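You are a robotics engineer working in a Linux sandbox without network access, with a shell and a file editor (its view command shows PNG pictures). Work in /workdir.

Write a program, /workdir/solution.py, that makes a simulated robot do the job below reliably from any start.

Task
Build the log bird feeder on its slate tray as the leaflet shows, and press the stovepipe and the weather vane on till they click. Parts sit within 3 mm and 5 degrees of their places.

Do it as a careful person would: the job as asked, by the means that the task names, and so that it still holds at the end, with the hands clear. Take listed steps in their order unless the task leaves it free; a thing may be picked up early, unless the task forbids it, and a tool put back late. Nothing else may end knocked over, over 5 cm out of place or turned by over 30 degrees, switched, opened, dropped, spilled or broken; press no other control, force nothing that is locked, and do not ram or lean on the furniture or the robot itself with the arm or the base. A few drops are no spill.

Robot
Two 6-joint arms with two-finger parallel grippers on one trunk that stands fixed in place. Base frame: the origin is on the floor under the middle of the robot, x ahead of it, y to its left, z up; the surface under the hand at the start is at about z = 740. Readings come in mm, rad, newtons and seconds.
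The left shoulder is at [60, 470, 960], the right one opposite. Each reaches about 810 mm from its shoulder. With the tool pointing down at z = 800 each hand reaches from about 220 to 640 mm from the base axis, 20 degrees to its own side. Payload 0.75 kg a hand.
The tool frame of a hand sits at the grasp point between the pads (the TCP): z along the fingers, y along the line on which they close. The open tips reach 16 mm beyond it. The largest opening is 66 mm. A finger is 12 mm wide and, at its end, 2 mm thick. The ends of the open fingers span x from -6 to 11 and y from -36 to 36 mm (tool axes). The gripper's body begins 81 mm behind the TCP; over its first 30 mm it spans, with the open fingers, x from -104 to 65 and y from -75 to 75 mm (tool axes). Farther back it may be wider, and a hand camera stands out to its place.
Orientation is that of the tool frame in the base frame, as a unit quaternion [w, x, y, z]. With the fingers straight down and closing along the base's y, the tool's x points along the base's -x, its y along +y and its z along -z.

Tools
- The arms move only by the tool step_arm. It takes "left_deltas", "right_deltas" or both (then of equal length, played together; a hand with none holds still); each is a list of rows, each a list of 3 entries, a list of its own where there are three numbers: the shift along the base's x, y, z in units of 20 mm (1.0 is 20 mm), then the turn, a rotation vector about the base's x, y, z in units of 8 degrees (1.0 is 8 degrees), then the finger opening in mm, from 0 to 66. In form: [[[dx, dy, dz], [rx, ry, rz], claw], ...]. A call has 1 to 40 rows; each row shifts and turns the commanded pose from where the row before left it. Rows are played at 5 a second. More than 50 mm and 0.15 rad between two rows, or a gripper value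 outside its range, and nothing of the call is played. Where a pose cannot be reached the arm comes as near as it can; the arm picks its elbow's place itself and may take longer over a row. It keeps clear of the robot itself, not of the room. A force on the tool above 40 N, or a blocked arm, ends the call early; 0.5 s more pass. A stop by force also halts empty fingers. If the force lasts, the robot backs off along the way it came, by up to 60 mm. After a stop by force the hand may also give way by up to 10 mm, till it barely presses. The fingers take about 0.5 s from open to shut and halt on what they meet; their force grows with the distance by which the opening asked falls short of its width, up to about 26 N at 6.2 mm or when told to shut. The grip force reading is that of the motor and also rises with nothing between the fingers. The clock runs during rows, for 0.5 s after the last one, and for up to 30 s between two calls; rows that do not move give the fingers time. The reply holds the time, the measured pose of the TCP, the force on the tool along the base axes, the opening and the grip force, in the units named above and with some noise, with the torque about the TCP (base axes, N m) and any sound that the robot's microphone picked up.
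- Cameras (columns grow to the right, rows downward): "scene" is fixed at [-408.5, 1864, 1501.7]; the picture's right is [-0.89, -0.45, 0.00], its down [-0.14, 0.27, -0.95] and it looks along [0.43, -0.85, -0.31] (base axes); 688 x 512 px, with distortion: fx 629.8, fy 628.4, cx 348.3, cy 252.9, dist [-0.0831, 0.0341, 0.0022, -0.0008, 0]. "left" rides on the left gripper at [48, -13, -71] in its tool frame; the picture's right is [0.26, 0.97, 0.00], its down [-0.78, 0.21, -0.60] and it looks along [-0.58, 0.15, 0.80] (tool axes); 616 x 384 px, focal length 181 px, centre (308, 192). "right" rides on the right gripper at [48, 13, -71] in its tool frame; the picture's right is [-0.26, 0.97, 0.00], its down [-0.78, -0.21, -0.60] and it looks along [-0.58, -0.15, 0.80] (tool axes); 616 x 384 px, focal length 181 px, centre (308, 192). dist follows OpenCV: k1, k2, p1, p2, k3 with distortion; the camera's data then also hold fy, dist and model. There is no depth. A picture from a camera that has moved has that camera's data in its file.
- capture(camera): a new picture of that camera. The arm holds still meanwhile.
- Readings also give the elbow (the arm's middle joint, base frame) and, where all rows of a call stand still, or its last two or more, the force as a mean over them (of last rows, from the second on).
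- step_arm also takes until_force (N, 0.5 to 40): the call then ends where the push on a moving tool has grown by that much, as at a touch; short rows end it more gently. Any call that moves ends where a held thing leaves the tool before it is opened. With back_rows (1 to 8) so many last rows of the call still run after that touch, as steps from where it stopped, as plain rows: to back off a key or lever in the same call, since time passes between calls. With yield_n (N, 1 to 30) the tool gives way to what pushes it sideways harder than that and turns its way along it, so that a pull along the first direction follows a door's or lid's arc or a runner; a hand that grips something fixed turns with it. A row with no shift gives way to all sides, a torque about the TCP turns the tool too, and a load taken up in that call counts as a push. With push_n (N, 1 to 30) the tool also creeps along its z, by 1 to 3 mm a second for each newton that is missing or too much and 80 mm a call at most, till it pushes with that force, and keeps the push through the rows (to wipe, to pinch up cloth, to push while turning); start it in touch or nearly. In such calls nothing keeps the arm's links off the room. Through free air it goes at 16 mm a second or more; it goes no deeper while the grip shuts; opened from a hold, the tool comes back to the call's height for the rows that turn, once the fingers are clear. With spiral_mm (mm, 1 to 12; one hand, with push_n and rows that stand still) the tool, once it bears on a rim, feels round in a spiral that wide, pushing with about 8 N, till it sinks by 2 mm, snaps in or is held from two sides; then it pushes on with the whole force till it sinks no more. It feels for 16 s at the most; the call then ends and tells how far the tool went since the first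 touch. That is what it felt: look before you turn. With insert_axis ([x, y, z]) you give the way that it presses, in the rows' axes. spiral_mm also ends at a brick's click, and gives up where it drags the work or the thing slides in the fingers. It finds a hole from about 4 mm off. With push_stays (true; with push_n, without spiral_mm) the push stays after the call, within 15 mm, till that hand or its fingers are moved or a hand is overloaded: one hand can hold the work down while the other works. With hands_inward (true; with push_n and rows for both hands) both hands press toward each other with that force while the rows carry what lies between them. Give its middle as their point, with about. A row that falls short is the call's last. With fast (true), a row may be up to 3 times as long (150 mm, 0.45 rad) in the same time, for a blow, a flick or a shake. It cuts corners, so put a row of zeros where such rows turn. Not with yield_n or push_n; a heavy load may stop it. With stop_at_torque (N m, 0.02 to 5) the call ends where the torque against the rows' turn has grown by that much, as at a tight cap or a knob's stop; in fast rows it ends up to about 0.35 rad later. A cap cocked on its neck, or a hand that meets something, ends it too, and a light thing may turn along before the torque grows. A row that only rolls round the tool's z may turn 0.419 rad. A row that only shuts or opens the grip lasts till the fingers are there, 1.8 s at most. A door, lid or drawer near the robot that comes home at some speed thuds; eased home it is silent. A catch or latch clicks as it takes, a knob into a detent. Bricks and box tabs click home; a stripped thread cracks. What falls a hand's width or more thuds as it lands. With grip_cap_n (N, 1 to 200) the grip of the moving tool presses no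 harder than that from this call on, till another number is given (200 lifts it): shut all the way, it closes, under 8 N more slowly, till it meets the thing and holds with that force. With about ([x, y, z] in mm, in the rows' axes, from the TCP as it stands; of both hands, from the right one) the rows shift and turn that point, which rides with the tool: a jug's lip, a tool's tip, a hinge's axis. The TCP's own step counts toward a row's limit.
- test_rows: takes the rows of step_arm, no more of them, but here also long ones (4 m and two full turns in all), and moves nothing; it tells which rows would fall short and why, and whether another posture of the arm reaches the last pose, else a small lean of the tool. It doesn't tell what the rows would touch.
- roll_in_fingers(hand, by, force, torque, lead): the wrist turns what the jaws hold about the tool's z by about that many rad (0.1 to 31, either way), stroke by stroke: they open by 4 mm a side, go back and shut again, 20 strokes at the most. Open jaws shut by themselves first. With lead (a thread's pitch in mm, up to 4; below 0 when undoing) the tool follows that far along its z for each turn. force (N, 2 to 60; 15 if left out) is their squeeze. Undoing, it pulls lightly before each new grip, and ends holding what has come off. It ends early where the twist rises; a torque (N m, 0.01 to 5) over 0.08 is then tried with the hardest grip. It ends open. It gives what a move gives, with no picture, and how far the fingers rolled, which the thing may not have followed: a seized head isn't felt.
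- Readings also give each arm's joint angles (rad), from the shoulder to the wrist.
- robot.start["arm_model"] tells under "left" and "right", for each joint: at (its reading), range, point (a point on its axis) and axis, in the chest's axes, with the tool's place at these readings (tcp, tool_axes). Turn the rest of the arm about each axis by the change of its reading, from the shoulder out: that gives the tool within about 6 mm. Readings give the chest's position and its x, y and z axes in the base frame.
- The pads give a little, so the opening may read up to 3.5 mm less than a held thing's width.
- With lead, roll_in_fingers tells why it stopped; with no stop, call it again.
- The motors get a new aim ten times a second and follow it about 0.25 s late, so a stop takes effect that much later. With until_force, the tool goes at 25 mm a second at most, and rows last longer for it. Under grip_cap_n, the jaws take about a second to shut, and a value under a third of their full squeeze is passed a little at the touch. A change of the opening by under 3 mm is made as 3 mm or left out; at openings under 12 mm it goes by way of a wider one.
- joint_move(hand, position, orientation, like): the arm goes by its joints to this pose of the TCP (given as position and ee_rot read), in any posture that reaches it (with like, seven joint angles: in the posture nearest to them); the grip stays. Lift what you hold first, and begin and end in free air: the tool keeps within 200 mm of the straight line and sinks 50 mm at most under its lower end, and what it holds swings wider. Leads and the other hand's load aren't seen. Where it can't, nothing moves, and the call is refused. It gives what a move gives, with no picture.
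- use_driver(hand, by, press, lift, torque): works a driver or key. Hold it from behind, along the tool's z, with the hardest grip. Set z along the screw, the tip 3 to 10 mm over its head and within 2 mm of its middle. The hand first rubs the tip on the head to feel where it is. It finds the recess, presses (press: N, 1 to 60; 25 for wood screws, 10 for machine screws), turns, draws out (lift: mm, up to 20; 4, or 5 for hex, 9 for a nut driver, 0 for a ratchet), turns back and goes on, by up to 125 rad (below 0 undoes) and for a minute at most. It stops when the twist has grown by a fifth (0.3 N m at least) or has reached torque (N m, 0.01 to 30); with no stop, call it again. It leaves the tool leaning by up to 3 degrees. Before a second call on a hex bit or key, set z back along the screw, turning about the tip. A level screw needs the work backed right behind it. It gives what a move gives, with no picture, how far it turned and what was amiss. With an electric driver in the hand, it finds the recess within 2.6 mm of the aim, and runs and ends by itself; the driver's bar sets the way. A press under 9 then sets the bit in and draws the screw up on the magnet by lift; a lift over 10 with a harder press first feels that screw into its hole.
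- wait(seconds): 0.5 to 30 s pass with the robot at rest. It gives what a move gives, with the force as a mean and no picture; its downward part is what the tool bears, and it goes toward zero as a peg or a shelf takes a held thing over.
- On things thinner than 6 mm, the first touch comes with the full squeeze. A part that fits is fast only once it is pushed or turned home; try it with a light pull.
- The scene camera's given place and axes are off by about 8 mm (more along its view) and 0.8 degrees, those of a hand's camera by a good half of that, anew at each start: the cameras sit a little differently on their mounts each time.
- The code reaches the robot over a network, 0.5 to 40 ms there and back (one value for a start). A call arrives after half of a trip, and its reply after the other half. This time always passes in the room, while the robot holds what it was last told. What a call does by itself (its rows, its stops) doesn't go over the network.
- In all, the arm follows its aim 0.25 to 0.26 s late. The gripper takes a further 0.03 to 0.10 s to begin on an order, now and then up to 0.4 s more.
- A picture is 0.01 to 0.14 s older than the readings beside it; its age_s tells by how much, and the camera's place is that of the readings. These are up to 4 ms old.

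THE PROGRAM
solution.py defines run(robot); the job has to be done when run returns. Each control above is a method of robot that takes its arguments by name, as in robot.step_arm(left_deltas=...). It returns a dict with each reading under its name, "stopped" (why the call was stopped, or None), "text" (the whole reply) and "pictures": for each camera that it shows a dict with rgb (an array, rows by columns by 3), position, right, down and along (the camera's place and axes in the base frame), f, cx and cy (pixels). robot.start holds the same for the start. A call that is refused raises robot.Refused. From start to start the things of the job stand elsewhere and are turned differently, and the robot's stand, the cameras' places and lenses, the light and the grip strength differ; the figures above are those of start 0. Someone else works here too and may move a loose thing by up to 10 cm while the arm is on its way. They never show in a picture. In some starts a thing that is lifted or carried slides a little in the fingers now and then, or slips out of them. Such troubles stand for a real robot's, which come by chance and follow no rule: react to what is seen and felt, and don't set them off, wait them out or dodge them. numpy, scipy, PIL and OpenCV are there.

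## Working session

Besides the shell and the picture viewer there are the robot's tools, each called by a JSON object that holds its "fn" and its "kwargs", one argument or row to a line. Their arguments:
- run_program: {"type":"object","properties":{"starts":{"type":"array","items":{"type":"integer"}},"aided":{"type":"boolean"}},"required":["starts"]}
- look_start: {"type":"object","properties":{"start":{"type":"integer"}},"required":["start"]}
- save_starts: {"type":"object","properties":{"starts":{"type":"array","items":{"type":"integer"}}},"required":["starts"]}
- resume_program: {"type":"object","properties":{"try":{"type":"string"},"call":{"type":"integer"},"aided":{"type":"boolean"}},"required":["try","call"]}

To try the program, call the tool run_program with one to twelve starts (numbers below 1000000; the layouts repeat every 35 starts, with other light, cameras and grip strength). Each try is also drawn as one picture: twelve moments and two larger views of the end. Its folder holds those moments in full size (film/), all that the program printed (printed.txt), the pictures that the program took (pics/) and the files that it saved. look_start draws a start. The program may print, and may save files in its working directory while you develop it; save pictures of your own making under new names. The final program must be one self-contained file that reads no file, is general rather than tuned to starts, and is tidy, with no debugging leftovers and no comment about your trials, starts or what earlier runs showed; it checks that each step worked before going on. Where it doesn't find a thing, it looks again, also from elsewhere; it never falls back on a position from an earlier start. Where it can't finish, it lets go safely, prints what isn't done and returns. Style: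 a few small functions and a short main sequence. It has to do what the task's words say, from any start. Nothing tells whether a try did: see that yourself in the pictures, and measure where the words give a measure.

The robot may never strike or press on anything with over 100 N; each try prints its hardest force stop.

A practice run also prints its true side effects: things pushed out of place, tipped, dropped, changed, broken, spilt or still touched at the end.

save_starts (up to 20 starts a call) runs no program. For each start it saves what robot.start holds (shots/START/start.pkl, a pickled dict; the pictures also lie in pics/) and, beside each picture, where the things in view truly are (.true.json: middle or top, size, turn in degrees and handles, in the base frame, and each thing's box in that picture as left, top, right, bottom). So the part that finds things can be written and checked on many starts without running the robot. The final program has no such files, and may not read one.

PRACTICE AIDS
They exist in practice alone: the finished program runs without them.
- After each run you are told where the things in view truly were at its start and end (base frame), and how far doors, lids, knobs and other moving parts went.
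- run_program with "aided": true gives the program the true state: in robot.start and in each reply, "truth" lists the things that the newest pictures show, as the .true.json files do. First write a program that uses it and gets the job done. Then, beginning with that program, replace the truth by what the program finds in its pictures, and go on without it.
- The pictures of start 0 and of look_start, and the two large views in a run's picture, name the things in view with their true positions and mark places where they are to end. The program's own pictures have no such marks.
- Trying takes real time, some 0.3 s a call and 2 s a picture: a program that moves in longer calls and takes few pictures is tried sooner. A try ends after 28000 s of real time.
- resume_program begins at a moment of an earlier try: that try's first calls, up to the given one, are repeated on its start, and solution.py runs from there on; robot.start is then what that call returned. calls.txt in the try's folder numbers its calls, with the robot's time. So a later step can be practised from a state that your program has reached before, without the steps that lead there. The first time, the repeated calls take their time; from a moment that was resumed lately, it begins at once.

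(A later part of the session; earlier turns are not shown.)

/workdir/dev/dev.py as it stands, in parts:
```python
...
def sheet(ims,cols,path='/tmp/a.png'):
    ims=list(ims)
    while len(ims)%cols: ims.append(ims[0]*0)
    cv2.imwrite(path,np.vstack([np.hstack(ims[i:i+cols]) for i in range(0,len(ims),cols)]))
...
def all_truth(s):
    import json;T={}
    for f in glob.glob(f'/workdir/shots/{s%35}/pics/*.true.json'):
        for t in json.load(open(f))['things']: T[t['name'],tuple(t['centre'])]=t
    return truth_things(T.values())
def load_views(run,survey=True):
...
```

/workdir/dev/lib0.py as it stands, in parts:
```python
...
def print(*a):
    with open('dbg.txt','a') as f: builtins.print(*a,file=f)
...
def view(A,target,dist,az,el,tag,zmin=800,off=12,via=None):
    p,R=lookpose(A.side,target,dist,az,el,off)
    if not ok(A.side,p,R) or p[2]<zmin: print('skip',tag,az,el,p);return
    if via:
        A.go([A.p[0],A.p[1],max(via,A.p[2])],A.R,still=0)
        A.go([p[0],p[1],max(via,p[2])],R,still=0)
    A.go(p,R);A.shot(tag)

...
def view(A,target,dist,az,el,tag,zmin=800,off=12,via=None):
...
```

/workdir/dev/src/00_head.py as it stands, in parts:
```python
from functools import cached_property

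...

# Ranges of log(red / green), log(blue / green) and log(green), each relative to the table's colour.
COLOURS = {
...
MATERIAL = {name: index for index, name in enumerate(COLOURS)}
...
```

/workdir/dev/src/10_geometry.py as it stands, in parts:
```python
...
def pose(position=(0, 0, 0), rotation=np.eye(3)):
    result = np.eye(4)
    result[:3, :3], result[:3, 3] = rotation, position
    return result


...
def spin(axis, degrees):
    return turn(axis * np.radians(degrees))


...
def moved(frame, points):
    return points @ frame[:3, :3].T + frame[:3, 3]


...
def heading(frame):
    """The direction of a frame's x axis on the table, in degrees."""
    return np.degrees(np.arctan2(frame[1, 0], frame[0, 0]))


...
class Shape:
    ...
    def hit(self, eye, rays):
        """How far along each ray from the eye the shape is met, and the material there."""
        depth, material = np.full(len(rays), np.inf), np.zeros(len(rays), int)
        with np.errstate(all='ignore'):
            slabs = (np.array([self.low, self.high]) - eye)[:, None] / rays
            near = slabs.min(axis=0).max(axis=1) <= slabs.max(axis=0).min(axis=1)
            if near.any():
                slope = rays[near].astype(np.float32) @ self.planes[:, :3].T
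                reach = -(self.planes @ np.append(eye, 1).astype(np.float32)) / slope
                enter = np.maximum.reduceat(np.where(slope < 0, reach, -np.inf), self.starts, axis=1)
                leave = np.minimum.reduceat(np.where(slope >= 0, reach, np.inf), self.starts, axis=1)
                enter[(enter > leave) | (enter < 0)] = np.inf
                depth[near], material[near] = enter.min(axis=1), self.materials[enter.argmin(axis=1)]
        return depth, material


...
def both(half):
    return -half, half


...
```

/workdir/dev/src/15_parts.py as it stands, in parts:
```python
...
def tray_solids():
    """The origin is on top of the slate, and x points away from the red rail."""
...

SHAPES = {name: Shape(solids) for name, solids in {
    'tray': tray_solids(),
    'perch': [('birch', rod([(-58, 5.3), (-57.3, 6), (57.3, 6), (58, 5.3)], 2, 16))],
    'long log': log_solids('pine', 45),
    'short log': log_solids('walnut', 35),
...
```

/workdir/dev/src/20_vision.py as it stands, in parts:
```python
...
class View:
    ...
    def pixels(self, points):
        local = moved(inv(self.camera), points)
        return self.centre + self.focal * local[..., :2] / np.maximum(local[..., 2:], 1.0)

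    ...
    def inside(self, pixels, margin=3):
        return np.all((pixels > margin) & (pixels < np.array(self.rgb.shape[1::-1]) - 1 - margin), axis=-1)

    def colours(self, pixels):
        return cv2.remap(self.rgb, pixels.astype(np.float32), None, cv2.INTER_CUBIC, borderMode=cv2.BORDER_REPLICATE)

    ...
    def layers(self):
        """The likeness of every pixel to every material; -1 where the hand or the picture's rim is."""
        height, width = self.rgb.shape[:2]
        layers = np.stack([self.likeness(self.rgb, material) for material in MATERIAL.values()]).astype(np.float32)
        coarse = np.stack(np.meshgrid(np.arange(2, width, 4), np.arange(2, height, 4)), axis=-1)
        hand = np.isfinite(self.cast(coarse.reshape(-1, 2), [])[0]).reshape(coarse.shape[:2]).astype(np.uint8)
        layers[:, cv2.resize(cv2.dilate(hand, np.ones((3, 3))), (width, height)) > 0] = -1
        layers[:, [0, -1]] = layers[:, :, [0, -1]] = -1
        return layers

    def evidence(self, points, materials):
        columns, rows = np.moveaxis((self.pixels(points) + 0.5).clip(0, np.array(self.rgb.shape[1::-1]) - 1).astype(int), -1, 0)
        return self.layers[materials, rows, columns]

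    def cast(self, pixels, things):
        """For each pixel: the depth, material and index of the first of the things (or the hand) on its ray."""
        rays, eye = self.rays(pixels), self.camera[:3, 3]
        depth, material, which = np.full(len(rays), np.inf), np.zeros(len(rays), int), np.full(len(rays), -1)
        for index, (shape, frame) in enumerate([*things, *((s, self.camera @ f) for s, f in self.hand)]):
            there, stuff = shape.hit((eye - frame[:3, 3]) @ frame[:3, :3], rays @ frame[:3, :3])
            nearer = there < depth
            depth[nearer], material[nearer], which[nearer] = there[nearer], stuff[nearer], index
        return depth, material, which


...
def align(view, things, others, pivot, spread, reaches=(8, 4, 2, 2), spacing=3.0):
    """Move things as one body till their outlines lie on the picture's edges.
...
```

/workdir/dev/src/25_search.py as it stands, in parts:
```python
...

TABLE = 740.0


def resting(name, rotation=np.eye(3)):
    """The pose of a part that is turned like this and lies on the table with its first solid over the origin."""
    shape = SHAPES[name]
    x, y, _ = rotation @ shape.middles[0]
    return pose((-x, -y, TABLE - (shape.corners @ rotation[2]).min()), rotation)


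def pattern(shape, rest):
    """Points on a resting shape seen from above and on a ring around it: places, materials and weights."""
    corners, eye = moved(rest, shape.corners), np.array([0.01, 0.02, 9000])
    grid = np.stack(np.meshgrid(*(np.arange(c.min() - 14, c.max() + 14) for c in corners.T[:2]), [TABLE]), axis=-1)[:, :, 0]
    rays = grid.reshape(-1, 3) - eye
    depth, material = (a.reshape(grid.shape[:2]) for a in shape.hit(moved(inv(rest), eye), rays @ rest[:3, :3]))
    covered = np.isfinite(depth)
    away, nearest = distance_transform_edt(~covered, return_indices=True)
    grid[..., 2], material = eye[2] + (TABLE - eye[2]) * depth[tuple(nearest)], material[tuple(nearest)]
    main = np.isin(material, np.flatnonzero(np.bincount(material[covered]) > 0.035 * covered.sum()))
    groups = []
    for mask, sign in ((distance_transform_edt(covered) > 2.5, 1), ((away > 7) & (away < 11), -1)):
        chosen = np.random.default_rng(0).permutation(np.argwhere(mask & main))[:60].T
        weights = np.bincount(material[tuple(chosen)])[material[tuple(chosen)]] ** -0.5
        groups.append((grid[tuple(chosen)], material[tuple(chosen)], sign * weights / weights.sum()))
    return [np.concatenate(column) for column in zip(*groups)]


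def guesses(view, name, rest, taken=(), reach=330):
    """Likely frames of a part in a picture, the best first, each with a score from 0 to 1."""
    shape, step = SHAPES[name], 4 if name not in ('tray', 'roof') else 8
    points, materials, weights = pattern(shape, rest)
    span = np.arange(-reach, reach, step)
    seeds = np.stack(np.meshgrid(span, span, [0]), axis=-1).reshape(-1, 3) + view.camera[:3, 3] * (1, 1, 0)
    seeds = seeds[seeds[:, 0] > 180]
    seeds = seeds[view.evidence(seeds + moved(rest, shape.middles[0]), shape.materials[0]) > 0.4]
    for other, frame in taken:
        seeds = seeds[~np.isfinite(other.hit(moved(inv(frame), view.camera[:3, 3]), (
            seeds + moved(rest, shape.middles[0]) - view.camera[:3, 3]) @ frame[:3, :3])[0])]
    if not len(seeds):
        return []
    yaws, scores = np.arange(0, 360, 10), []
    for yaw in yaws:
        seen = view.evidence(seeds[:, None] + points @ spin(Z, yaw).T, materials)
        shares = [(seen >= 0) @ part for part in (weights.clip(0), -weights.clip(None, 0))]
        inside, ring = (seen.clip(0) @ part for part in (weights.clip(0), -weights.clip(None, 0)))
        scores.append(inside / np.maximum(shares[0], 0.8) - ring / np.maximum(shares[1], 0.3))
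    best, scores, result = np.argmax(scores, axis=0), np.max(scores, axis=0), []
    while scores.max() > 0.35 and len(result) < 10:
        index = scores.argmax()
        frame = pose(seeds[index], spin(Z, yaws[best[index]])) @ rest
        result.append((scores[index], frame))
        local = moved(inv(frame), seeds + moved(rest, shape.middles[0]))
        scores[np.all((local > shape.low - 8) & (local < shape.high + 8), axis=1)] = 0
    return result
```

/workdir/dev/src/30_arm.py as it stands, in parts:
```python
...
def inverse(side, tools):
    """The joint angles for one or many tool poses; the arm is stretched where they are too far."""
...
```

{"fn": "run_program", "kwargs": {
  "starts": [2,3,7,10,13,16,21,30]
}}

```text
start 2: the program ran to its end; ended at 126 s after 59 calls; force stops 0; side effects: none; picture: runs/017_start2/film.png
truly, at the start (base frame, mm): birch perch middle [258.0, 23.0, 746.0], turned -111.0 degrees; birch perch middle [324.0, 80.0, 746.0], turned 81.0 degrees; long log middle [267.0, 429.0, 752.0], turned -84.0 degrees; long log middle [315.0, 432.0, 752.0], turned -89.0 degrees; short log middle [258.0, 273.0, 752.0], turned -113.0 degrees; short log middle [324.0, 225.0, 752.0], turned -94.0 degrees; long log middle [361.0, 404.0, 752.0], turned -95.0 degrees; long log middle [441.0, 399.0, 752.0], turned -88.0 degrees; short log middle [391.0, 254.0, 752.0], turned -74.0 degrees; short log middle [591.0, 130.0, 752.0], turned -47.0 degrees; long log middle [543.0, 446.0, 752.0], turned 84.0 degrees; long log middle [542.0, 288.0, 752.0], turned -93.0 degrees; short log middle [453.0, 248.0, 752.0], turned -83.0 degrees; short log middle [642.0, 396.0, 752.0], turned 82.0 degrees; red gable middle [459.0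, -147.0, 789.0], turned -91.0 degrees; green gable middle [516.0, -164.0, 789.0], turned -88.0 degrees
truly, at the end (base frame, mm): birch perch middle [258.0, 23.0, 746.0], turned -111.0 degrees; birch perch middle [324.0, 80.0, 746.0], turned 81.0 degrees; long log middle [267.0, 429.0, 752.0], turned -84.0 degrees; long log middle [315.0, 432.0, 752.0], turned -89.0 degrees; short log middle [258.0, 273.0, 752.0], turned -113.0 degrees; short log middle [324.0, 225.0, 752.0], turned -94.0 degrees; long log middle [361.0, 404.0, 752.0], turned -95.0 degrees; long log middle [441.0, 399.0, 752.0], turned -88.0 degrees; short log middle [391.0, 254.0, 752.0], turned -74.0 degrees; short log middle [591.0, 130.0, 752.0], turned -47.0 degrees; long log middle [543.0, 446.0, 752.0], turned 84.0 degrees; long log middle [542.0, 288.0, 752.0], turned -93.0 degrees; short log middle [453.0, 248.0, 752.0], turned -83.0 degrees; short log middle [642.0, 396.0, 752.0], turned 82.0 degrees; red gable middle [459.0, -147.0, 789.0], turned -91.0 degrees; green gable middle [516.0, -164.0, 789.0], turned -88.0 degrees

start 3: the program ran to its end; ended at 124 s after 59 calls; force stops 0; side effects: none; picture: runs/017_start3/film.png
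truly, at the start (base frame, mm): birch perch middle [358.0, -109.0, 746.0], turned -88.0 degrees; birch perch middle [324.0, -29.0, 746.0], turned -87.0 degrees; long log middle [268.0, 316.0, 752.0], turned -78.0 degrees; long log middle [331.0, 346.0, 752.0], turned -90.0 degrees; short log middle [247.0, -100.0, 752.0], turned -105.0 degrees; short log middle [276.0, 142.0, 752.0], turned 43.0 degrees; long log middle [392.0, 339.0, 752.0], turned -85.0 degrees; long log middle [446.0, 271.0, 752.0], turned -85.0 degrees; short log middle [380.0, 147.0, 752.0], turned -108.0 degrees; short log middle [602.0, -43.0, 752.0], turned 57.0 degrees; long log middle [498.0, 315.0, 752.0], turned -90.0 degrees; long log middle [555.0, 315.0, 752.0], turned -88.0 degrees; short log middle [713.0, 238.0, 752.0], turned -75.0 degrees; short log middle [611.0, 138.0, 752.0], turned -77.0 degrees; red gable middle [475.0, -253.0, 789.0], turned -90.0 degrees; green gable middle [613.0, -246.0, 789.0], turned -84.0 degrees
truly, at the end (base frame, mm): birch perch middle [358.0, -109.0, 746.0], turned -88.0 degrees; birch perch middle [324.0, -29.0, 746.0], turned -87.0 degrees; long log middle [268.0, 316.0, 752.0], turned -78.0 degrees; long log middle [331.0, 346.0, 752.0], turned -90.0 degrees; short log middle [247.0, -100.0, 752.0], turned -105.0 degrees; short log middle [276.0, 142.0, 752.0], turned 43.0 degrees; long log middle [392.0, 339.0, 752.0], turned -85.0 degrees; long log middle [446.0, 271.0, 752.0], turned -85.0 degrees; short log middle [380.0, 147.0, 752.0], turned -108.0 degrees; short log middle [602.0, -43.0, 752.0], turned 57.0 degrees; long log middle [498.0, 315.0, 752.0], turned -90.0 degrees; long log middle [555.0, 315.0, 752.0], turned -88.0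 degrees; short log middle [713.0, 238.0, 752.0], turned -75.0 degrees; short log middle [611.0, 138.0, 752.0], turned -77.0 degrees; red gable middle [475.0, -253.0, 789.0], turned -90.0 degrees; green gable middle [613.0, -246.0, 789.0], turned -84.0 degrees

start 7: the program ran to its end; ended at 121 s after 59 calls; force stops 0; side effects: none; picture: runs/017_start7/film.png
truly, at the start (base frame, mm): birch perch middle [474.0, -223.0, 746.0], turned -90.0 degrees; birch perch middle [392.0, -21.0, 746.0], turned -91.0 degrees; long log middle [317.0, 362.0, 752.0], turned -75.0 degrees; long log middle [418.0, 386.0, 752.0], turned -84.0 degrees; short log middle [311.0, 184.0, 752.0], turned -79.0 degrees; short log middle [379.0, 175.0, 752.0], turned -103.0 degrees; long log middle [492.0, 483.0, 752.0], turned 96.0 degrees; long log middle [524.0, 204.0, 752.0], turned 110.0 degrees; short log middle [458.0, 219.0, 752.0], turned -93.0 degrees; short log middle [719.0, 352.0, 752.0], turned 94.0 degrees; long log middle [651.0, 334.0, 752.0], turned 93.0 degrees; long log middle [547.0, 425.0, 752.0], turned 93.0 degrees; short log middle [316.0, -6.0, 752.0], turned -77.0 degrees; short log middle [631.0, 190.0, 752.0], turned -93.0 degrees; red gable middle [519.0, -221.0, 789.0], turned -92.0 degrees; green gable middle [565.0, -200.0, 789.0], turned -93.0 degrees
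truly, at the end (base frame, mm): birch perch middle [474.0, -223.0, 746.0], turned -90.0 degrees; birch perch middle [392.0, -21.0, 746.0], turned -91.0 degrees; long log middle [317.0, 362.0, 752.0], turned -75.0 degrees; long log middle [418.0, 386.0, 752.0], turned -84.0 degrees; short log middle [311.0, 184.0, 752.0], turned -79.0 degrees; short log middle [379.0, 175.0, 752.0], turned -103.0 degrees; long log middle [492.0, 483.0, 752.0], turned 96.0 degrees; long log middle [524.0, 204.0, 752.0], turned 110.0 degrees; short log middle [458.0, 219.0, 752.0], turned -93.0 degrees; short log middle [719.0, 352.0, 752.0], turned 94.0 degrees; long log middle [651.0, 334.0, 752.0], turned 93.0 degrees; long log middle [547.0, 425.0, 752.0], turned 93.0 degrees; short log middle [316.0, -6.0, 752.0], turned -77.0 degrees; short log middle [631.0, 190.0, 752.0], turned -93.0 degrees; red gable middle [519.0, -221.0, 789.0], turned -92.0 degrees; green gable middle [565.0, -200.0, 789.0], turned -93.0 degrees

start 10: the program ran to its end; ended at 124 s after 59 calls; force stops 0; side effects: none; picture: runs/017_start10/film.png
truly, at the start (base frame, mm): birch perch middle [311.0, -148.0, 746.0], turned 1.0 degrees; birch perch middle [586.0, -78.0, 746.0], turned 94.0 degrees; long log middle [253.0, 333.0, 752.0], turned -74.0 degrees; long log middle [322.0, 391.0, 752.0], turned -83.0 degrees; short log middle [286.0, -46.0, 752.0], turned 79.0 degrees; short log middle [341.0, 160.0, 752.0], turned 91.0 degrees; long log middle [502.0, 371.0, 752.0], turned -94.0 degrees; long log middle [389.0, 359.0, 752.0], turned -95.0 degrees; short log middle [294.0, 191.0, 752.0], turned -91.0 degrees; short log middle [397.0, 202.0, 752.0], turned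 -77.0 degrees; long log middle [559.0, 379.0, 752.0], turned 89.0 degrees; long log middle [763.0, 288.0, 752.0], turned 57.0 degrees; short log middle [465.0, 195.0, 752.0], turned -89.0 degrees; short log middle [587.0, 179.0, 752.0], turned -36.0 degrees; red gable middle [530.0, -227.0, 789.0], turned -85.0 degrees; green gable middle [630.0, -141.0, 789.0], turned -92.0 degrees
truly, at the end (base frame, mm): birch perch middle [311.0, -148.0, 746.0], turned 1.0 degrees; birch perch middle [586.0, -78.0, 746.0], turned 94.0 degrees; long log middle [253.0, 333.0, 752.0], turned -74.0 degrees; long log middle [322.0, 391.0, 752.0], turned -83.0 degrees; short log middle [286.0, -46.0, 752.0], turned 79.0 degrees; short log middle [341.0, 160.0, 752.0], turned 91.0 degrees; long log middle [502.0, 371.0, 752.0], turned -94.0 degrees; long log middle [389.0, 359.0, 752.0], turned -95.0 degrees; short log middle [294.0, 191.0, 752.0], turned -91.0 degrees; short log middle [397.0, 202.0, 752.0], turned -77.0 degrees; long log middle [559.0, 379.0, 752.0], turned 89.0 degrees; long log middle [763.0, 288.0, 752.0], turned 57.0 degrees; short log middle [465.0, 195.0, 752.0], turned -89.0 degrees; short log middle [587.0, 179.0, 752.0], turned -36.0 degrees; red gable middle [530.0, -227.0, 789.0], turned -85.0 degrees; green gable middle [630.0, -141.0, 789.0], turned -92.0 degrees

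start 13: the program ran to its end; ended at 124 s after 59 calls; force stops 0; side effects: none; picture: runs/017_start13/film.png
truly, at the start (base frame, mm): birch perch middle [262.0, 134.0, 746.0], turned 103.0 degrees; birch perch middle [328.0, 217.0, 746.0], turned -112.0 degrees; long log middle [248.0, 597.0, 752.0], turned 101.0 degrees; long log middle [319.0, 533.0, 752.0], turned -104.0 degrees; short log middle [319.0, 352.0, 752.0], turned -113.0 degrees; long log middle [390.0, 507.0, 752.0], turned -89.0 degrees; long log middle [443.0, 542.0, 752.0], turned -99.0 degrees; short log middle [417.0, 359.0, 752.0], turned -83.0 degrees; short log middle [685.0, 489.0, 752.0], turned 9.0 degrees; long log middle [504.0, 542.0, 752.0], turned -87.0 degrees; long log middle [553.0, 540.0, 752.0], turned -85.0 degrees; short log middle [621.0, 230.0, 752.0], turned 66.0 degrees; short log middle [556.0, 363.0, 752.0], turned -108.0 degrees; red gable middle [473.0, -55.0, 789.0], turned -111.0 degrees; green gable middle [587.0, 9.0, 789.0], turned -105.0 degrees; shingled roof middle [316.0, -64.0, 773.0], turned -83.0 degrees
truly, at the end (base frame, mm): birch perch middle [262.0, 134.0, 746.0], turned 103.0 degrees; birch perch middle [328.0, 217.0, 746.0], turned -112.0 degrees; long log middle [248.0, 597.0, 752.0], turned 101.0 degrees; long log middle [319.0, 533.0, 752.0], turned -104.0 degrees; short log middle [252.0, 299.0, 752.0], turned -89.0 degrees; short log middle [319.0, 352.0, 752.0], turned -113.0 degrees; long log middle [390.0, 507.0, 752.0], turned -89.0 degrees; long log middle [443.0, 542.0, 752.0], turned -99.0 degrees; short log middle [417.0, 359.0, 752.0], turned -83.0 degrees; short log middle [685.0, 489.0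, 752.0], turned 9.0 degrees; long log middle [504.0, 542.0, 752.0], turned -87.0 degrees; long log middle [553.0, 540.0, 752.0], turned -85.0 degrees; short log middle [621.0, 230.0, 752.0], turned 66.0 degrees; short log middle [556.0, 363.0, 752.0], turned -108.0 degrees; red gable middle [473.0, -55.0, 789.0], turned -111.0 degrees; green gable middle [587.0, 9.0, 789.0], turned -105.0 degrees

start 16: the program ran to its end; ended at 124 s after 59 calls; force stops 0; side effects: none; picture: runs/017_start16/film.png
truly, at the start (base frame, mm): birch perch middle [597.0, -117.0, 746.0], turned -49.0 degrees; birch perch middle [338.0, -70.0, 746.0], turned 95.0 degrees; long log middle [251.0, 326.0, 752.0], turned -80.0 degrees; long log middle [330.0, 304.0, 752.0], turned -90.0 degrees; short log middle [263.0, 165.0, 752.0], turned -82.0 degrees; short log middle [382.0, 130.0, 752.0], turned -83.0 degrees; long log middle [369.0, 276.0, 752.0], turned -90.0 degrees; long log middle [430.0, 310.0, 752.0], turned 89.0 degrees; short log middle [579.0, 142.0, 752.0], turned -67.0 degrees; short log middle [438.0, 163.0, 752.0], turned -100.0 degrees; long log middle [483.0, 356.0, 752.0], turned -100.0 degrees; long log middle [565.0, 329.0, 752.0], turned -94.0 degrees; short log middle [509.0, 144.0, 752.0], turned -89.0 degrees; short log middle [700.0, 280.0, 752.0], turned -43.0 degrees; red gable middle [460.0, -265.0, 789.0], turned -90.0 degrees; green gable middle [515.0, -316.0, 789.0], turned -79.0 degrees
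truly, at the end (base frame, mm): birch perch middle [597.0, -117.0, 746.0], turned -49.0 degrees; birch perch middle [338.0, -70.0, 746.0], turned 95.0 degrees; long log middle [251.0, 326.0, 752.0], turned -80.0 degrees; long log middle [330.0, 304.0, 752.0], turned -90.0 degrees; short log middle [263.0, 165.0, 752.0], turned -82.0 degrees; short log middle [382.0, 130.0, 752.0], turned -83.0 degrees; long log middle [369.0, 276.0, 752.0], turned -90.0 degrees; long log middle [430.0, 310.0, 752.0], turned 89.0 degrees; short log middle [579.0, 142.0, 752.0], turned -67.0 degrees; short log middle [438.0, 163.0, 752.0], turned -100.0 degrees; long log middle [483.0, 356.0, 752.0], turned -100.0 degrees; long log middle [565.0, 329.0, 752.0], turned -94.0 degrees; short log middle [509.0, 144.0, 752.0], turned -89.0 degrees; short log middle [700.0, 280.0, 752.0], turned -43.0 degrees; red gable middle [460.0, -265.0, 789.0], turned -90.0 degrees; green gable middle [515.0, -316.0, 789.0], turned -79.0 degrees

start 21: the program ran to its end; ended at 119 s after 59 calls; force stops 0; side effects: none; picture: runs/017_start21/film.png
truly, at the start (base frame, mm): birch perch middle [320.0, -24.0, 746.0], turned -83.0 degrees; birch perch middle [451.0, -142.0, 746.0], turned 96.0 degrees; long log middle [309.0, 422.0, 752.0], turned -81.0 degrees; long log middle [416.0, 414.0, 752.0], turned -61.0 degrees; short log middle [303.0, 245.0, 752.0], turned -83.0 degrees; short log middle [357.0, 263.0, 752.0], turned -84.0 degrees; long log middle [573.0, 306.0, 752.0], turned 2.0 degrees; long log middle [503.0, 432.0, 752.0], turned -90.0 degrees; short log middle [466.0, 234.0, 752.0], turned 175.0 degrees; short log middle [353.0, 115.0, 752.0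], turned -117.0 degrees; long log middle [561.0, 418.0, 752.0], turned -97.0 degrees; long log middle [660.0, 510.0, 752.0], turned -91.0 degrees; short log middle [661.0, 217.0, 752.0], turned -130.0 degrees; short log middle [713.0, 378.0, 752.0], turned 45.0 degrees; red gable middle [528.0, -211.0, 789.0], turned -78.0 degrees; green gable middle [583.0, -154.0, 789.0], turned -92.0 degrees
truly, at the end (base frame, mm): birch perch middle [320.0, -24.0, 746.0], turned -83.0 degrees; birch perch middle [451.0, -142.0, 746.0], turned 96.0 degrees; long log middle [309.0, 422.0, 752.0], turned -81.0 degrees; long log middle [416.0, 414.0, 752.0], turned -61.0 degrees; short log middle [303.0, 245.0, 752.0], turned -83.0 degrees; short log middle [357.0, 263.0, 752.0], turned -84.0 degrees; long log middle [573.0, 306.0, 752.0], turned 2.0 degrees; long log middle [503.0, 432.0, 752.0], turned -90.0 degrees; short log middle [466.0, 234.0, 752.0], turned 175.0 degrees; short log middle [353.0, 115.0, 752.0], turned -117.0 degrees; long log middle [561.0, 418.0, 752.0], turned -97.0 degrees; long log middle [660.0, 510.0, 752.0], turned -91.0 degrees; short log middle [661.0, 217.0, 752.0], turned -130.0 degrees; short log middle [713.0, 378.0, 752.0], turned 45.0 degrees; red gable middle [528.0, -211.0, 789.0], turned -78.0 degrees; green gable middle [583.0, -154.0, 789.0], turned -92.0 degrees

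start 30: the program ran to its end; ended at 122 s after 59 calls; force stops 0; side effects: none; picture: runs/017_start30/film.png
truly, at the start (base frame, mm): birch perch middle [260.0, 18.0, 746.0], turned -107.0 degrees; birch perch middle [315.0, 15.0, 746.0], turned -86.0 degrees; long log middle [476.0, 216.0, 752.0], turned -119.0 degrees; long log middle [289.0, 361.0, 752.0], turned -58.0 degrees; short log middle [296.0, 219.0, 752.0], turned -102.0 degrees; short log middle [350.0, 219.0, 752.0], turned 88.0 degrees; long log middle [372.0, 382.0, 752.0], turned -82.0 degrees; long log middle [433.0, 409.0, 752.0], turned 80.0 degrees; short log middle [352.0, -8.0, 752.0], turned -86.0 degrees; short log middle [592.0, 31.0, 752.0], turned -80.0 degrees; long log middle [498.0, 377.0, 752.0], turned -89.0 degrees; long log middle [634.0, 342.0, 752.0], turned 143.0 degrees; short log middle [598.0, 448.0, 752.0], turned 171.0 degrees; short log middle [684.0, 215.0, 752.0], turned 178.0 degrees; red gable middle [459.0, -244.0, 789.0], turned -94.0 degrees; green gable middle [529.0, -211.0, 789.0], turned -109.0 degrees
truly, at the end (base frame, mm): birch perch middle [260.0, 18.0, 746.0], turned -107.0 degrees; birch perch middle [315.0, 15.0, 746.0], turned -86.0 degrees; long log middle [476.0, 216.0, 752.0], turned -119.0 degrees; long log middle [289.0, 361.0, 752.0], turned -58.0 degrees; short log middle [296.0, 219.0, 752.0], turned -102.0 degrees; short log middle [350.0, 219.0, 752.0], turned 88.0 degrees; long log middle [372.0, 382.0, 752.0], turned -82.0 degrees; long log middle [433.0, 409.0, 752.0], turned 80.0 degrees; short log middle [352.0, -8.0, 752.0], turned -86.0 degrees; short log middle [592.0, 31.0, 752.0], turned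 -80.0 degrees; long log middle [498.0, 377.0, 752.0], turned -89.0 degrees; long log middle [634.0, 342.0, 752.0], turned 143.0 degrees; short log middle [598.0, 448.0, 752.0], turned 171.0 degrees; short log middle [684.0, 215.0, 752.0], turned 178.0 degrees; red gable middle [459.0, -244.0, 789.0], turned -94.0 degrees; green gable middle [529.0, -211.0, 789.0], turned -109.0 degrees
```

```bash
cd /workdir; cat > /tmp/t.py <<'EOF'
import sys; sys.path.insert(0,'/workdir/dev')
from dev import *
from scipy.optimize import minimize
def rect(v,x,tray,U,W):
    F=pose((x[0],tray[1,3],740),spin(Z,x[1])@spin(Y,x[2]))
    P=moved(F,np.stack([U*0,U,W],-1));px=v.pixels(P)
    im=v.colours(px);ok=v.evidence(P,0)>=0
    return im,ok
ims=[]
for run in ['016_start15','017_start2','017_start10','017_start13','017_start30','017_start7']:
    V,tray=load_views(run);U,W=np.meshgrid(np.arange(150,-150,-2.),np.arange(130,5,-2.))
    vs=[V[4],V[10],V[5],V[11]]
    def cost(x):
        R=[rect(v,x,tray,U,W) for v in vs];c=0
        G=[(g-cv2.GaussianBlur(g,(0,0),8),ok) for g,ok in [(cv2.GaussianBlur(np.log(im[...,1].clip(0)+5),(0,0),1.2),ok) for im,ok in R]]
        for i,j in [(0,1),(0,3),(1,2),(1,3),(0,2)]:
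            m=G[i][1]&G[j][1]
            a,b=G[i][0][m].clip(-.3,.3),G[j][0][m].clip(-.3,.3);c-=(a@b)/(norm(a)*norm(b)+2)
        return c
    best=min(((cost([tray[0,3]+dx,y,t]),[tray[0,3]+dx,y,t]) for dx in range(180,320,6) for y in range(-16,17,4) for t in (18,)),key=lambda a:a[0])
    r=minimize(cost,best[1],method='Nelder-Mead',options=dict(initial_simplex=np.array(best[1])+np.vstack([np.zeros(3),np.diag([4,2,3])])))
    print(run,tray[:2,3],r.x-[tray[0,3],0,0],r.fun)
    U,W=np.meshgrid(np.arange(260,-260,-1.),np.arange(300,-20,-1.))
    out=np.zeros(U.shape+(3,))
    for v in [V[11],V[5],V[4],V[10]]:
        im,ok=rect(v,r.x,tray,U,W);out[ok]=(im/v.white*170)[ok]
    out=np.ascontiguousarray(out.clip(0,255).astype(np.uint8)[...,::-1])
    for k in range(10,520,50): out[::6,k]=(255,255,0)
    for k in range(0,320,50): out[k,::6]=(255,255,0)
    ims.append(out)
sheet(ims,3)
EOF
python /tmp/t.py
```

```text
016_start15 [ 459.36 -146.13] [228.35   4.41  21.4 ] -3.5479469299316406
017_start2 [452.1   53.91] [211.8   -2.36  28.74] -4.31820821762085
017_start10 [456.33  -2.81] [235.2   -4.15  28.41] -3.879338264465332
017_start13 [453.35 148.89] [229.95  -1.74  30.78] -4.370055198669434
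017_start30 [449.55  -3.71] [196.63   3.24  29.39] -4.22459077835083
017_start7 [500.29  -3.53] [166.34   4.7   29.93] -3.827338695526123
```

View /tmp/a.png

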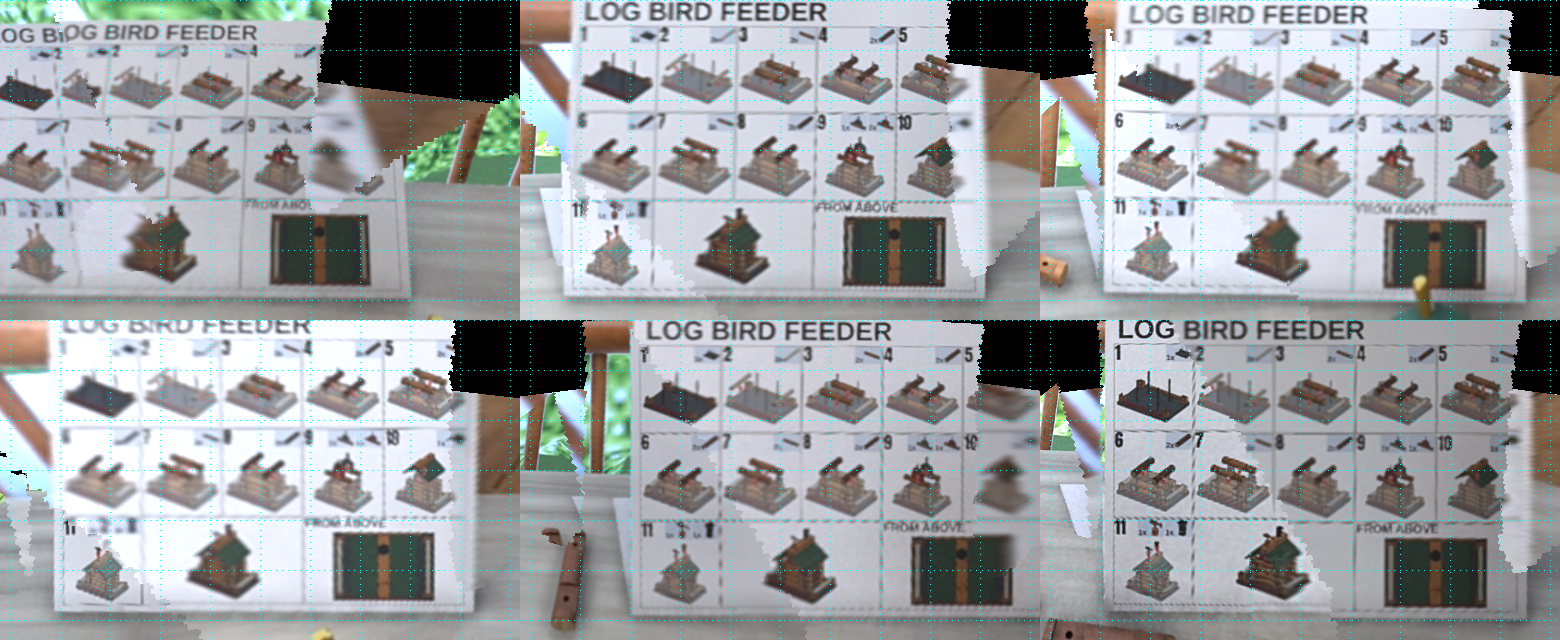

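```bash
cd /workdir; python - <<'EOF'
p='/workdir/dev/src/15_parts.py';s=open(p).read()
s=s.replace('''SHAPES = {''','''def leaflet_solids():
    """The leaning card, known by its picture of the feeder from above; the origin is on its bottom edge."""
    printed = [('green', 0.6, (7, 36), (15, 77)), ('green', 0.6, (-36, -7), (15, 77)), ('pine', 0.6, (-7, 7), (15, 77)),
               ('ink', 0.3, both(51), (11, 81)), ('table', 0.0, (-91, 329), (0, 297))]
    return [(colour, box((-raised, 1), across, up) @ spin(Y, 30).T) for colour, raised, across, up in printed]


SHAPES = {''').replace("""    'tray': tray_solids(),
""","""    'tray': tray_solids(),
    'leaflet': leaflet_solids(),
""")
open(p,'w').write(s)
p='/workdir/dev/src/00_head.py';s=open(p).read()
s=s.replace("""    'hole':""","""    'ink': [(-0.40, 0.60), (-0.60, 0.25), (-3.0, -0.4)],
    'hole':""")
open(p,'w').write(s)
p='/workdir/dev/src/20_vision.py';s=open(p).read()
s=s.replace("""        coarse = np.stack""","""        window = 2 * int(22 * self.focal / (self.camera[2, 3] - TABLE)) + 1
        around = cv2.medianBlur(self.rgb[..., 1].clip(0, 255).astype(np.uint8), window) + 4.0
        layers[MATERIAL['birch']] *= (np.log((self.rgb[..., 1] + 4) / around) / 0.08).clip(0, 1)
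        coarse = np.stack""")
open(p,'w').write(s)
p='/workdir/dev/src/25_search.py';s=open(p).read()
s=s.replace("TABLE = 740.0\n\n\n","")
s=s.replace("    covered = np.isfinite(depth)\n","    covered = material != MATERIAL['table']\n")
s=s.replace("points, materials, weights = pattern(shape, rest)","points, materials, weights = pattern(name, tuple(map(tuple, rest)))")
s=s.replace('''def pattern(shape, rest):''','''@cache
def pattern(name, rest):''').replace('''    corners, eye = moved''','''    shape, rest = SHAPES[name], np.array(rest)
    corners, eye = moved''')
s+='''

def agreement(view, thing, others):
    """How well the pixels that a thing should cover suit it, and which share of it is in sight."""
    shape, frame = thing
    corners = view.pixels(moved(frame, shape.corners))
    low, high = corners.min(axis=0).clip(-300, 900), corners.max(axis=0).clip(-300, 900)
    pixels = low + (high - low) * np.random.default_rng(0).random((900, 2))
    pixels = pixels[view.cast(pixels, [thing], hand=False)[1] != MATERIAL['table']]
    shown = pixels[view.inside(pixels)]
    _, material, which = view.cast(shown, [thing, *others])
    suits = view.layers[(material, *(shown + 0.5).astype(int).T[::-1])]
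    suits = suits[(which == 0) & (suits >= 0)]
    return (suits.mean(), len(suits) / len(pixels)) if len(suits) else (0.0, 0.0)
'''
open(p,'w').write(s)
p='/workdir/dev/src/20_vision.py';s=open(p).read()
s=s.replace("def cast(self, pixels, things):","def cast(self, pixels, things, hand=True):").replace("for s, f in self.hand)]","for s, f in self.hand if hand)]")
open(p,'w').write(s)
p='/workdir/dev/src/00_head.py';s=open(p).read()
s=s.replace("import cached_property","import cache, cached_property").replace("# Ranges of log","TABLE = 740.0\n\n# Ranges of log")
open(p,'w').write(s)
EOF
cat > /tmp/t.py <<'EOF'
import sys; sys.path.insert(0,'/workdir/dev')
from dev import *
RESTS={'leaflet':[np.eye(3)],'roof':[np.eye(3)],'red gable':[np.eye(3)],'green gable':[np.eye(3)],'long log':[np.eye(3)],'short log':[np.eye(3)],'perch':[np.eye(3)],'pipe':[spin(Y,83)],'vane':[spin(X,90)@spin(Z,a) for a in (0,180)]}
COUNT=dict(zip(RESTS,[1,1,1,1,6,6,2,1,1]))
for run in sys.argv[1:]:
    V,tray=load_views(run);known=[(SHAPES['tray'],tray)];T=all_truth(int(run.split('start')[1]));t0=time.time()
    for name in RESTS:
        C=sorted([(s,i,F) for i,v in enumerate(V) for R in RESTS[name] for s,F in guesses(v,name,resting(name,R),known)],key=lambda c:-c[0]);sh=SHAPES[name];out=[];done=[]
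        for s,i,F in C:
            c=moved(F,sh.middles[0])
            if any(norm(c-d)<15 for d in done): continue
            piv=pose(c,spin(Z,heading(F)) if name not in('pipe','vane') else np.eye(3))
            m,f=align(V[i],[(sh,F)],known,piv,(5,5,2,.5,.5,8),(6,4,2,2));F=m@F;c=moved(F,sh.middles[0])
            ag=np.array([agreement(v,(sh,F),known) for v in V if norm(v.camera[:3,3]-c)<480]);ag=ag[ag[:,1]>0.4]
            d=min([norm(G[:2,3]-F[:2,3]) for n,G in T if n==name]+[99])
            a=np.median(ag[:,0]) if len(ag) else 0
            out.append(f"{s:.2f}/{f:.2f}/{a:.2f}/{len(ag)}"+(f"<{d:.0f}>" if d<20 else f"@{c[0]:.0f},{c[1]:.0f},{heading(F):.0f}"))
            if f>0.55 and a>0.5: done.append(c);known.append((sh,F));out[-1]='*'+out[-1]
            if len(out)>=COUNT[name]+2: break
        print(name,' '.join(out))
    print(run,round(time.time()-t0,1))
EOF
python /tmp/t.py 016_start15 017_start16
```

```text
/workdir/dev/src/25_search.py:45: RuntimeWarning: invalid value encountered in matmul
  seen = view.evidence(seeds[:, None] + points @ spin(Z, yaw).T, materials)
/workdir/dev/src/20_vision.py:51: RuntimeWarning: invalid value encountered in cast
  columns, rows = np.moveaxis((self.pixels(points) + 0.5).clip(0, np.array(self.rgb.shape[1::-1]) - 1).astype(int), -1, 0)
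Traceback (most recent call last):
  File "/tmp/t.py", line 8, in <module>
    C=sorted([(s,i,F) for i,v in enumerate(V) for R in RESTS[name] for s,F in guesses(v,name,resting(name,R),known)],key=lambda c:-c[0]);sh=SHAPES[name];out=[];done=[]
                                                                              ~~~~~~~^^^^^^^^^^^^^^^^^^^^^^^^^^^^^^
  File "/workdir/dev/src/25_search.py", line 45, in guesses
    seen = view.evidence(seeds[:, None] + points @ spin(Z, yaw).T, materials)
  File "/workdir/dev/src/20_vision.py", line 52, in evidence
    return self.layers[materials, rows, columns]
           ~~~~~~~~~~~^^^^^^^^^^^^^^^^^^^^^^^^^^
IndexError: index -9223372036854775808 is out of bounds for axis 1 with size 384
```

```bash
cd /workdir; python - <<'EOF'
p='/workdir/dev/src/10_geometry.py';s=open(p).read()
s=s.replace("        return depth, material\n","        return depth, material * np.isfinite(depth)\n")
open(p,'w').write(s)
EOF
python /tmp/t.py 016_start15 017_start16
```

```text
leaflet *0.68/0.58/0.84/3@717,-183,4 0.52/0.02/0.48/2@905,331,60 0.47/0.27/0.24/3@600,542,24
roof *0.87/0.90/0.94/1@334,-393,-180 0.60/0.07/0.60/1@347,-403,20 0.51/0.20/0.58/1@894,487,-155
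red gable *0.83/0.59/0.53/3<19> *0.79/0.94/0.82/1<7> 0.69/0.74/0.46/2@256,213,79
green gable *0.88/0.92/0.80/6<9> 0.67/0.18/0.29/2@718,576,93 0.64/0.21/0.20/2@494,511,-0
long log *1.00/0.91/0.97/1<4> *1.00/0.94/0.92/6<5> *0.99/0.75/0.94/2<5> *0.99/0.83/0.96/2<3> *0.98/0.85/0.92/4<3> *0.97/0.95/0.94/3<2> 0.84/0.35/0.70/1@500,712,-97 0.81/0.28/0.43/2@719,567,91
short log *0.98/1.00/0.97/2<4> *0.97/0.96/0.93/7<6> *0.97/0.94/0.95/3<3> *0.97/0.93/0.93/6<4> *0.97/0.96/0.95/2<3> *0.96/0.98/0.94/2<5> *0.95/0.80/0.71/2@327,90,-94 *0.93/0.86/0.83/2<14>
perch *0.92/0.57/0.68/1<3> *0.90/0.87/0.73/2<11> 0.86/0.49/0.93/1@516,-716,91 *0.85/0.62/0.53/5@683,-34,-86
pipe 0.83/0.44/0.56/2@590,-535,159 0.83/0.35/0.91/3@199,-89,72 0.82/0.35/0.35/5@523,-31,-81
vane 0.97/0.22/0.49/1@487,-522,-117 *0.92/0.58/0.68/1@513,-540,-110 0.89/0.37/0.31/3@640,530,-171
016_start15 15.0
leaflet *0.83/0.65/0.76/3@695,-105,0 0.53/0.27/0.17/2@556,580,-120 0.49/0.00/0.00/0@881,474,130
roof *0.84/0.99/0.96/3@361,-324,0 0.45/0.14/0.49/1@898,-655,-23 0.40/0.12/0.14/3@587,580,-132
red gable *0.86/0.87/0.85/4<5> 0.77/0.49/0.63/4@462,-240,-89 *0.68/0.68/0.56/3@565,332,87
green gable *0.81/0.97/0.85/4<5> *0.59/0.66/0.62/1@330,306,90 *0.59/0.61/0.55/1@369,279,90
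long log *1.00/0.99/0.99/1<2> *1.00/0.99/0.98/2<4> *1.00/0.98/0.97/2<4> 0.90/0.28/0.77/1@489,648,-95 *0.86/0.74/0.57/6@579,153,-66 0.82/0.46/0.25/3@193,4,90 0.80/0.39/0.60/3@428,260,-91 0.78/0.31/0.75/1@696,666,-89
short log *0.99/0.96/0.99/2<3> *0.99/0.97/0.96/4<3> *0.98/0.87/0.92/3<6> *0.98/1.00/0.96/4<4> *0.96/0.95/0.96/3<2> *0.79/0.83/0.83/4<19> 0.74/0.33/0.38/3@191,-50,86 0.71/0.51/0.47/2@193,104,90
perch *0.92/0.75/0.64/4<7> *0.90/0.86/0.87/3@673,-149,-90 0.87/0.30/0.73/5@571,-37,-78 0.87/0.52/0.88/2@638,-628,-88
pipe *0.97/0.74/0.94/3@286,-98,120 0.80/0.39/0.94/1@483,-265,-91 0.78/0.36/0.62/2@392,66,-107
vane *1.00/0.81/0.86/5@630,-275,-78 0.93/0.32/0.45/2@616,629,-149 0.86/0.36/0.42/2@621,631,-9
017_start16 16.2
```

```bash
cd /workdir; cat > /tmp/t2.py <<'EOF'
import sys; sys.path.insert(0,'/workdir/dev')
from dev import *
def grasp(s,pitch,roll,flip,depth=6):
    R=spin(Z,flip)@spin(X,roll)@spin(Y,pitch)@DOWNWARD
    return pose(np.array([s,0,0])+R@[-4,0,depth-16],R)
P=np.array([(s,p,r,f) for s in range(-55,56,5) for p in range(-40,56,5) for r in range(-45,46,5) for f in (0,180)])
G=np.array([grasp(*p) for p in P])
def ok(side,T):
    q=inverse(side,T);return np.all((q > (-1.7, -0.9, 0.45, -2.9, 0.3, -2.9)) & (q < (1.7, 1.2, 2.6, 2.9, 2.1, 2.9)), axis=-1)
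for s in range(35):
    out=[]
    for n,F in all_truth(s):
        if 'gable' in n: continue
        k=ok('left',F@G)|ok('right',F@G);h={'long log':55,'short log':45,'perch':45}[n]
        r=[abs(P[k&(abs(P[:,0])<=m),2]).min() if (k&(abs(P[:,0])<=m)).any() else 99 for m in (25,h)]
        if r[0]>10: out.append((n,F[:2,3].astype(int).tolist(),round(heading(F)),int(r[0]),int(r[1])))
    if out: print(s,out)
EOF
python /tmp/t2.py
```

```text
0 [('perch', [645, -123], -91, 15, 10)]
1 [('short log', [637, 48], -117, 40, 40), ('long log', [713, 271], 84, 25, 25)]
3 [('short log', [713, 238], -75, 15, 10)]
7 [('short log', [719, 352], 94, 20, 20)]
8 [('long log', [694, 412], 83, 15, 15)]
10 [('long log', [763, 288], 57, 40, 35)]
11 [('perch', [651, -74], 97, 30, 25), ('short log', [703, 375], -89, 15, 15)]
15 [('short log', [616, 69], 77, 20, 20)]
16 [('perch', [597, -117], -49, 15, 15)]
20 [('short log', [648, 38], 62, 45, 45)]
21 [('short log', [661, 217], -130, 15, 15)]
26 [('short log', [755, 335], 75, 35, 35)]
32 [('short log', [623, 56], -88, 15, 10)]
33 [('short log', [738, 332], -83, 25, 25)]
```

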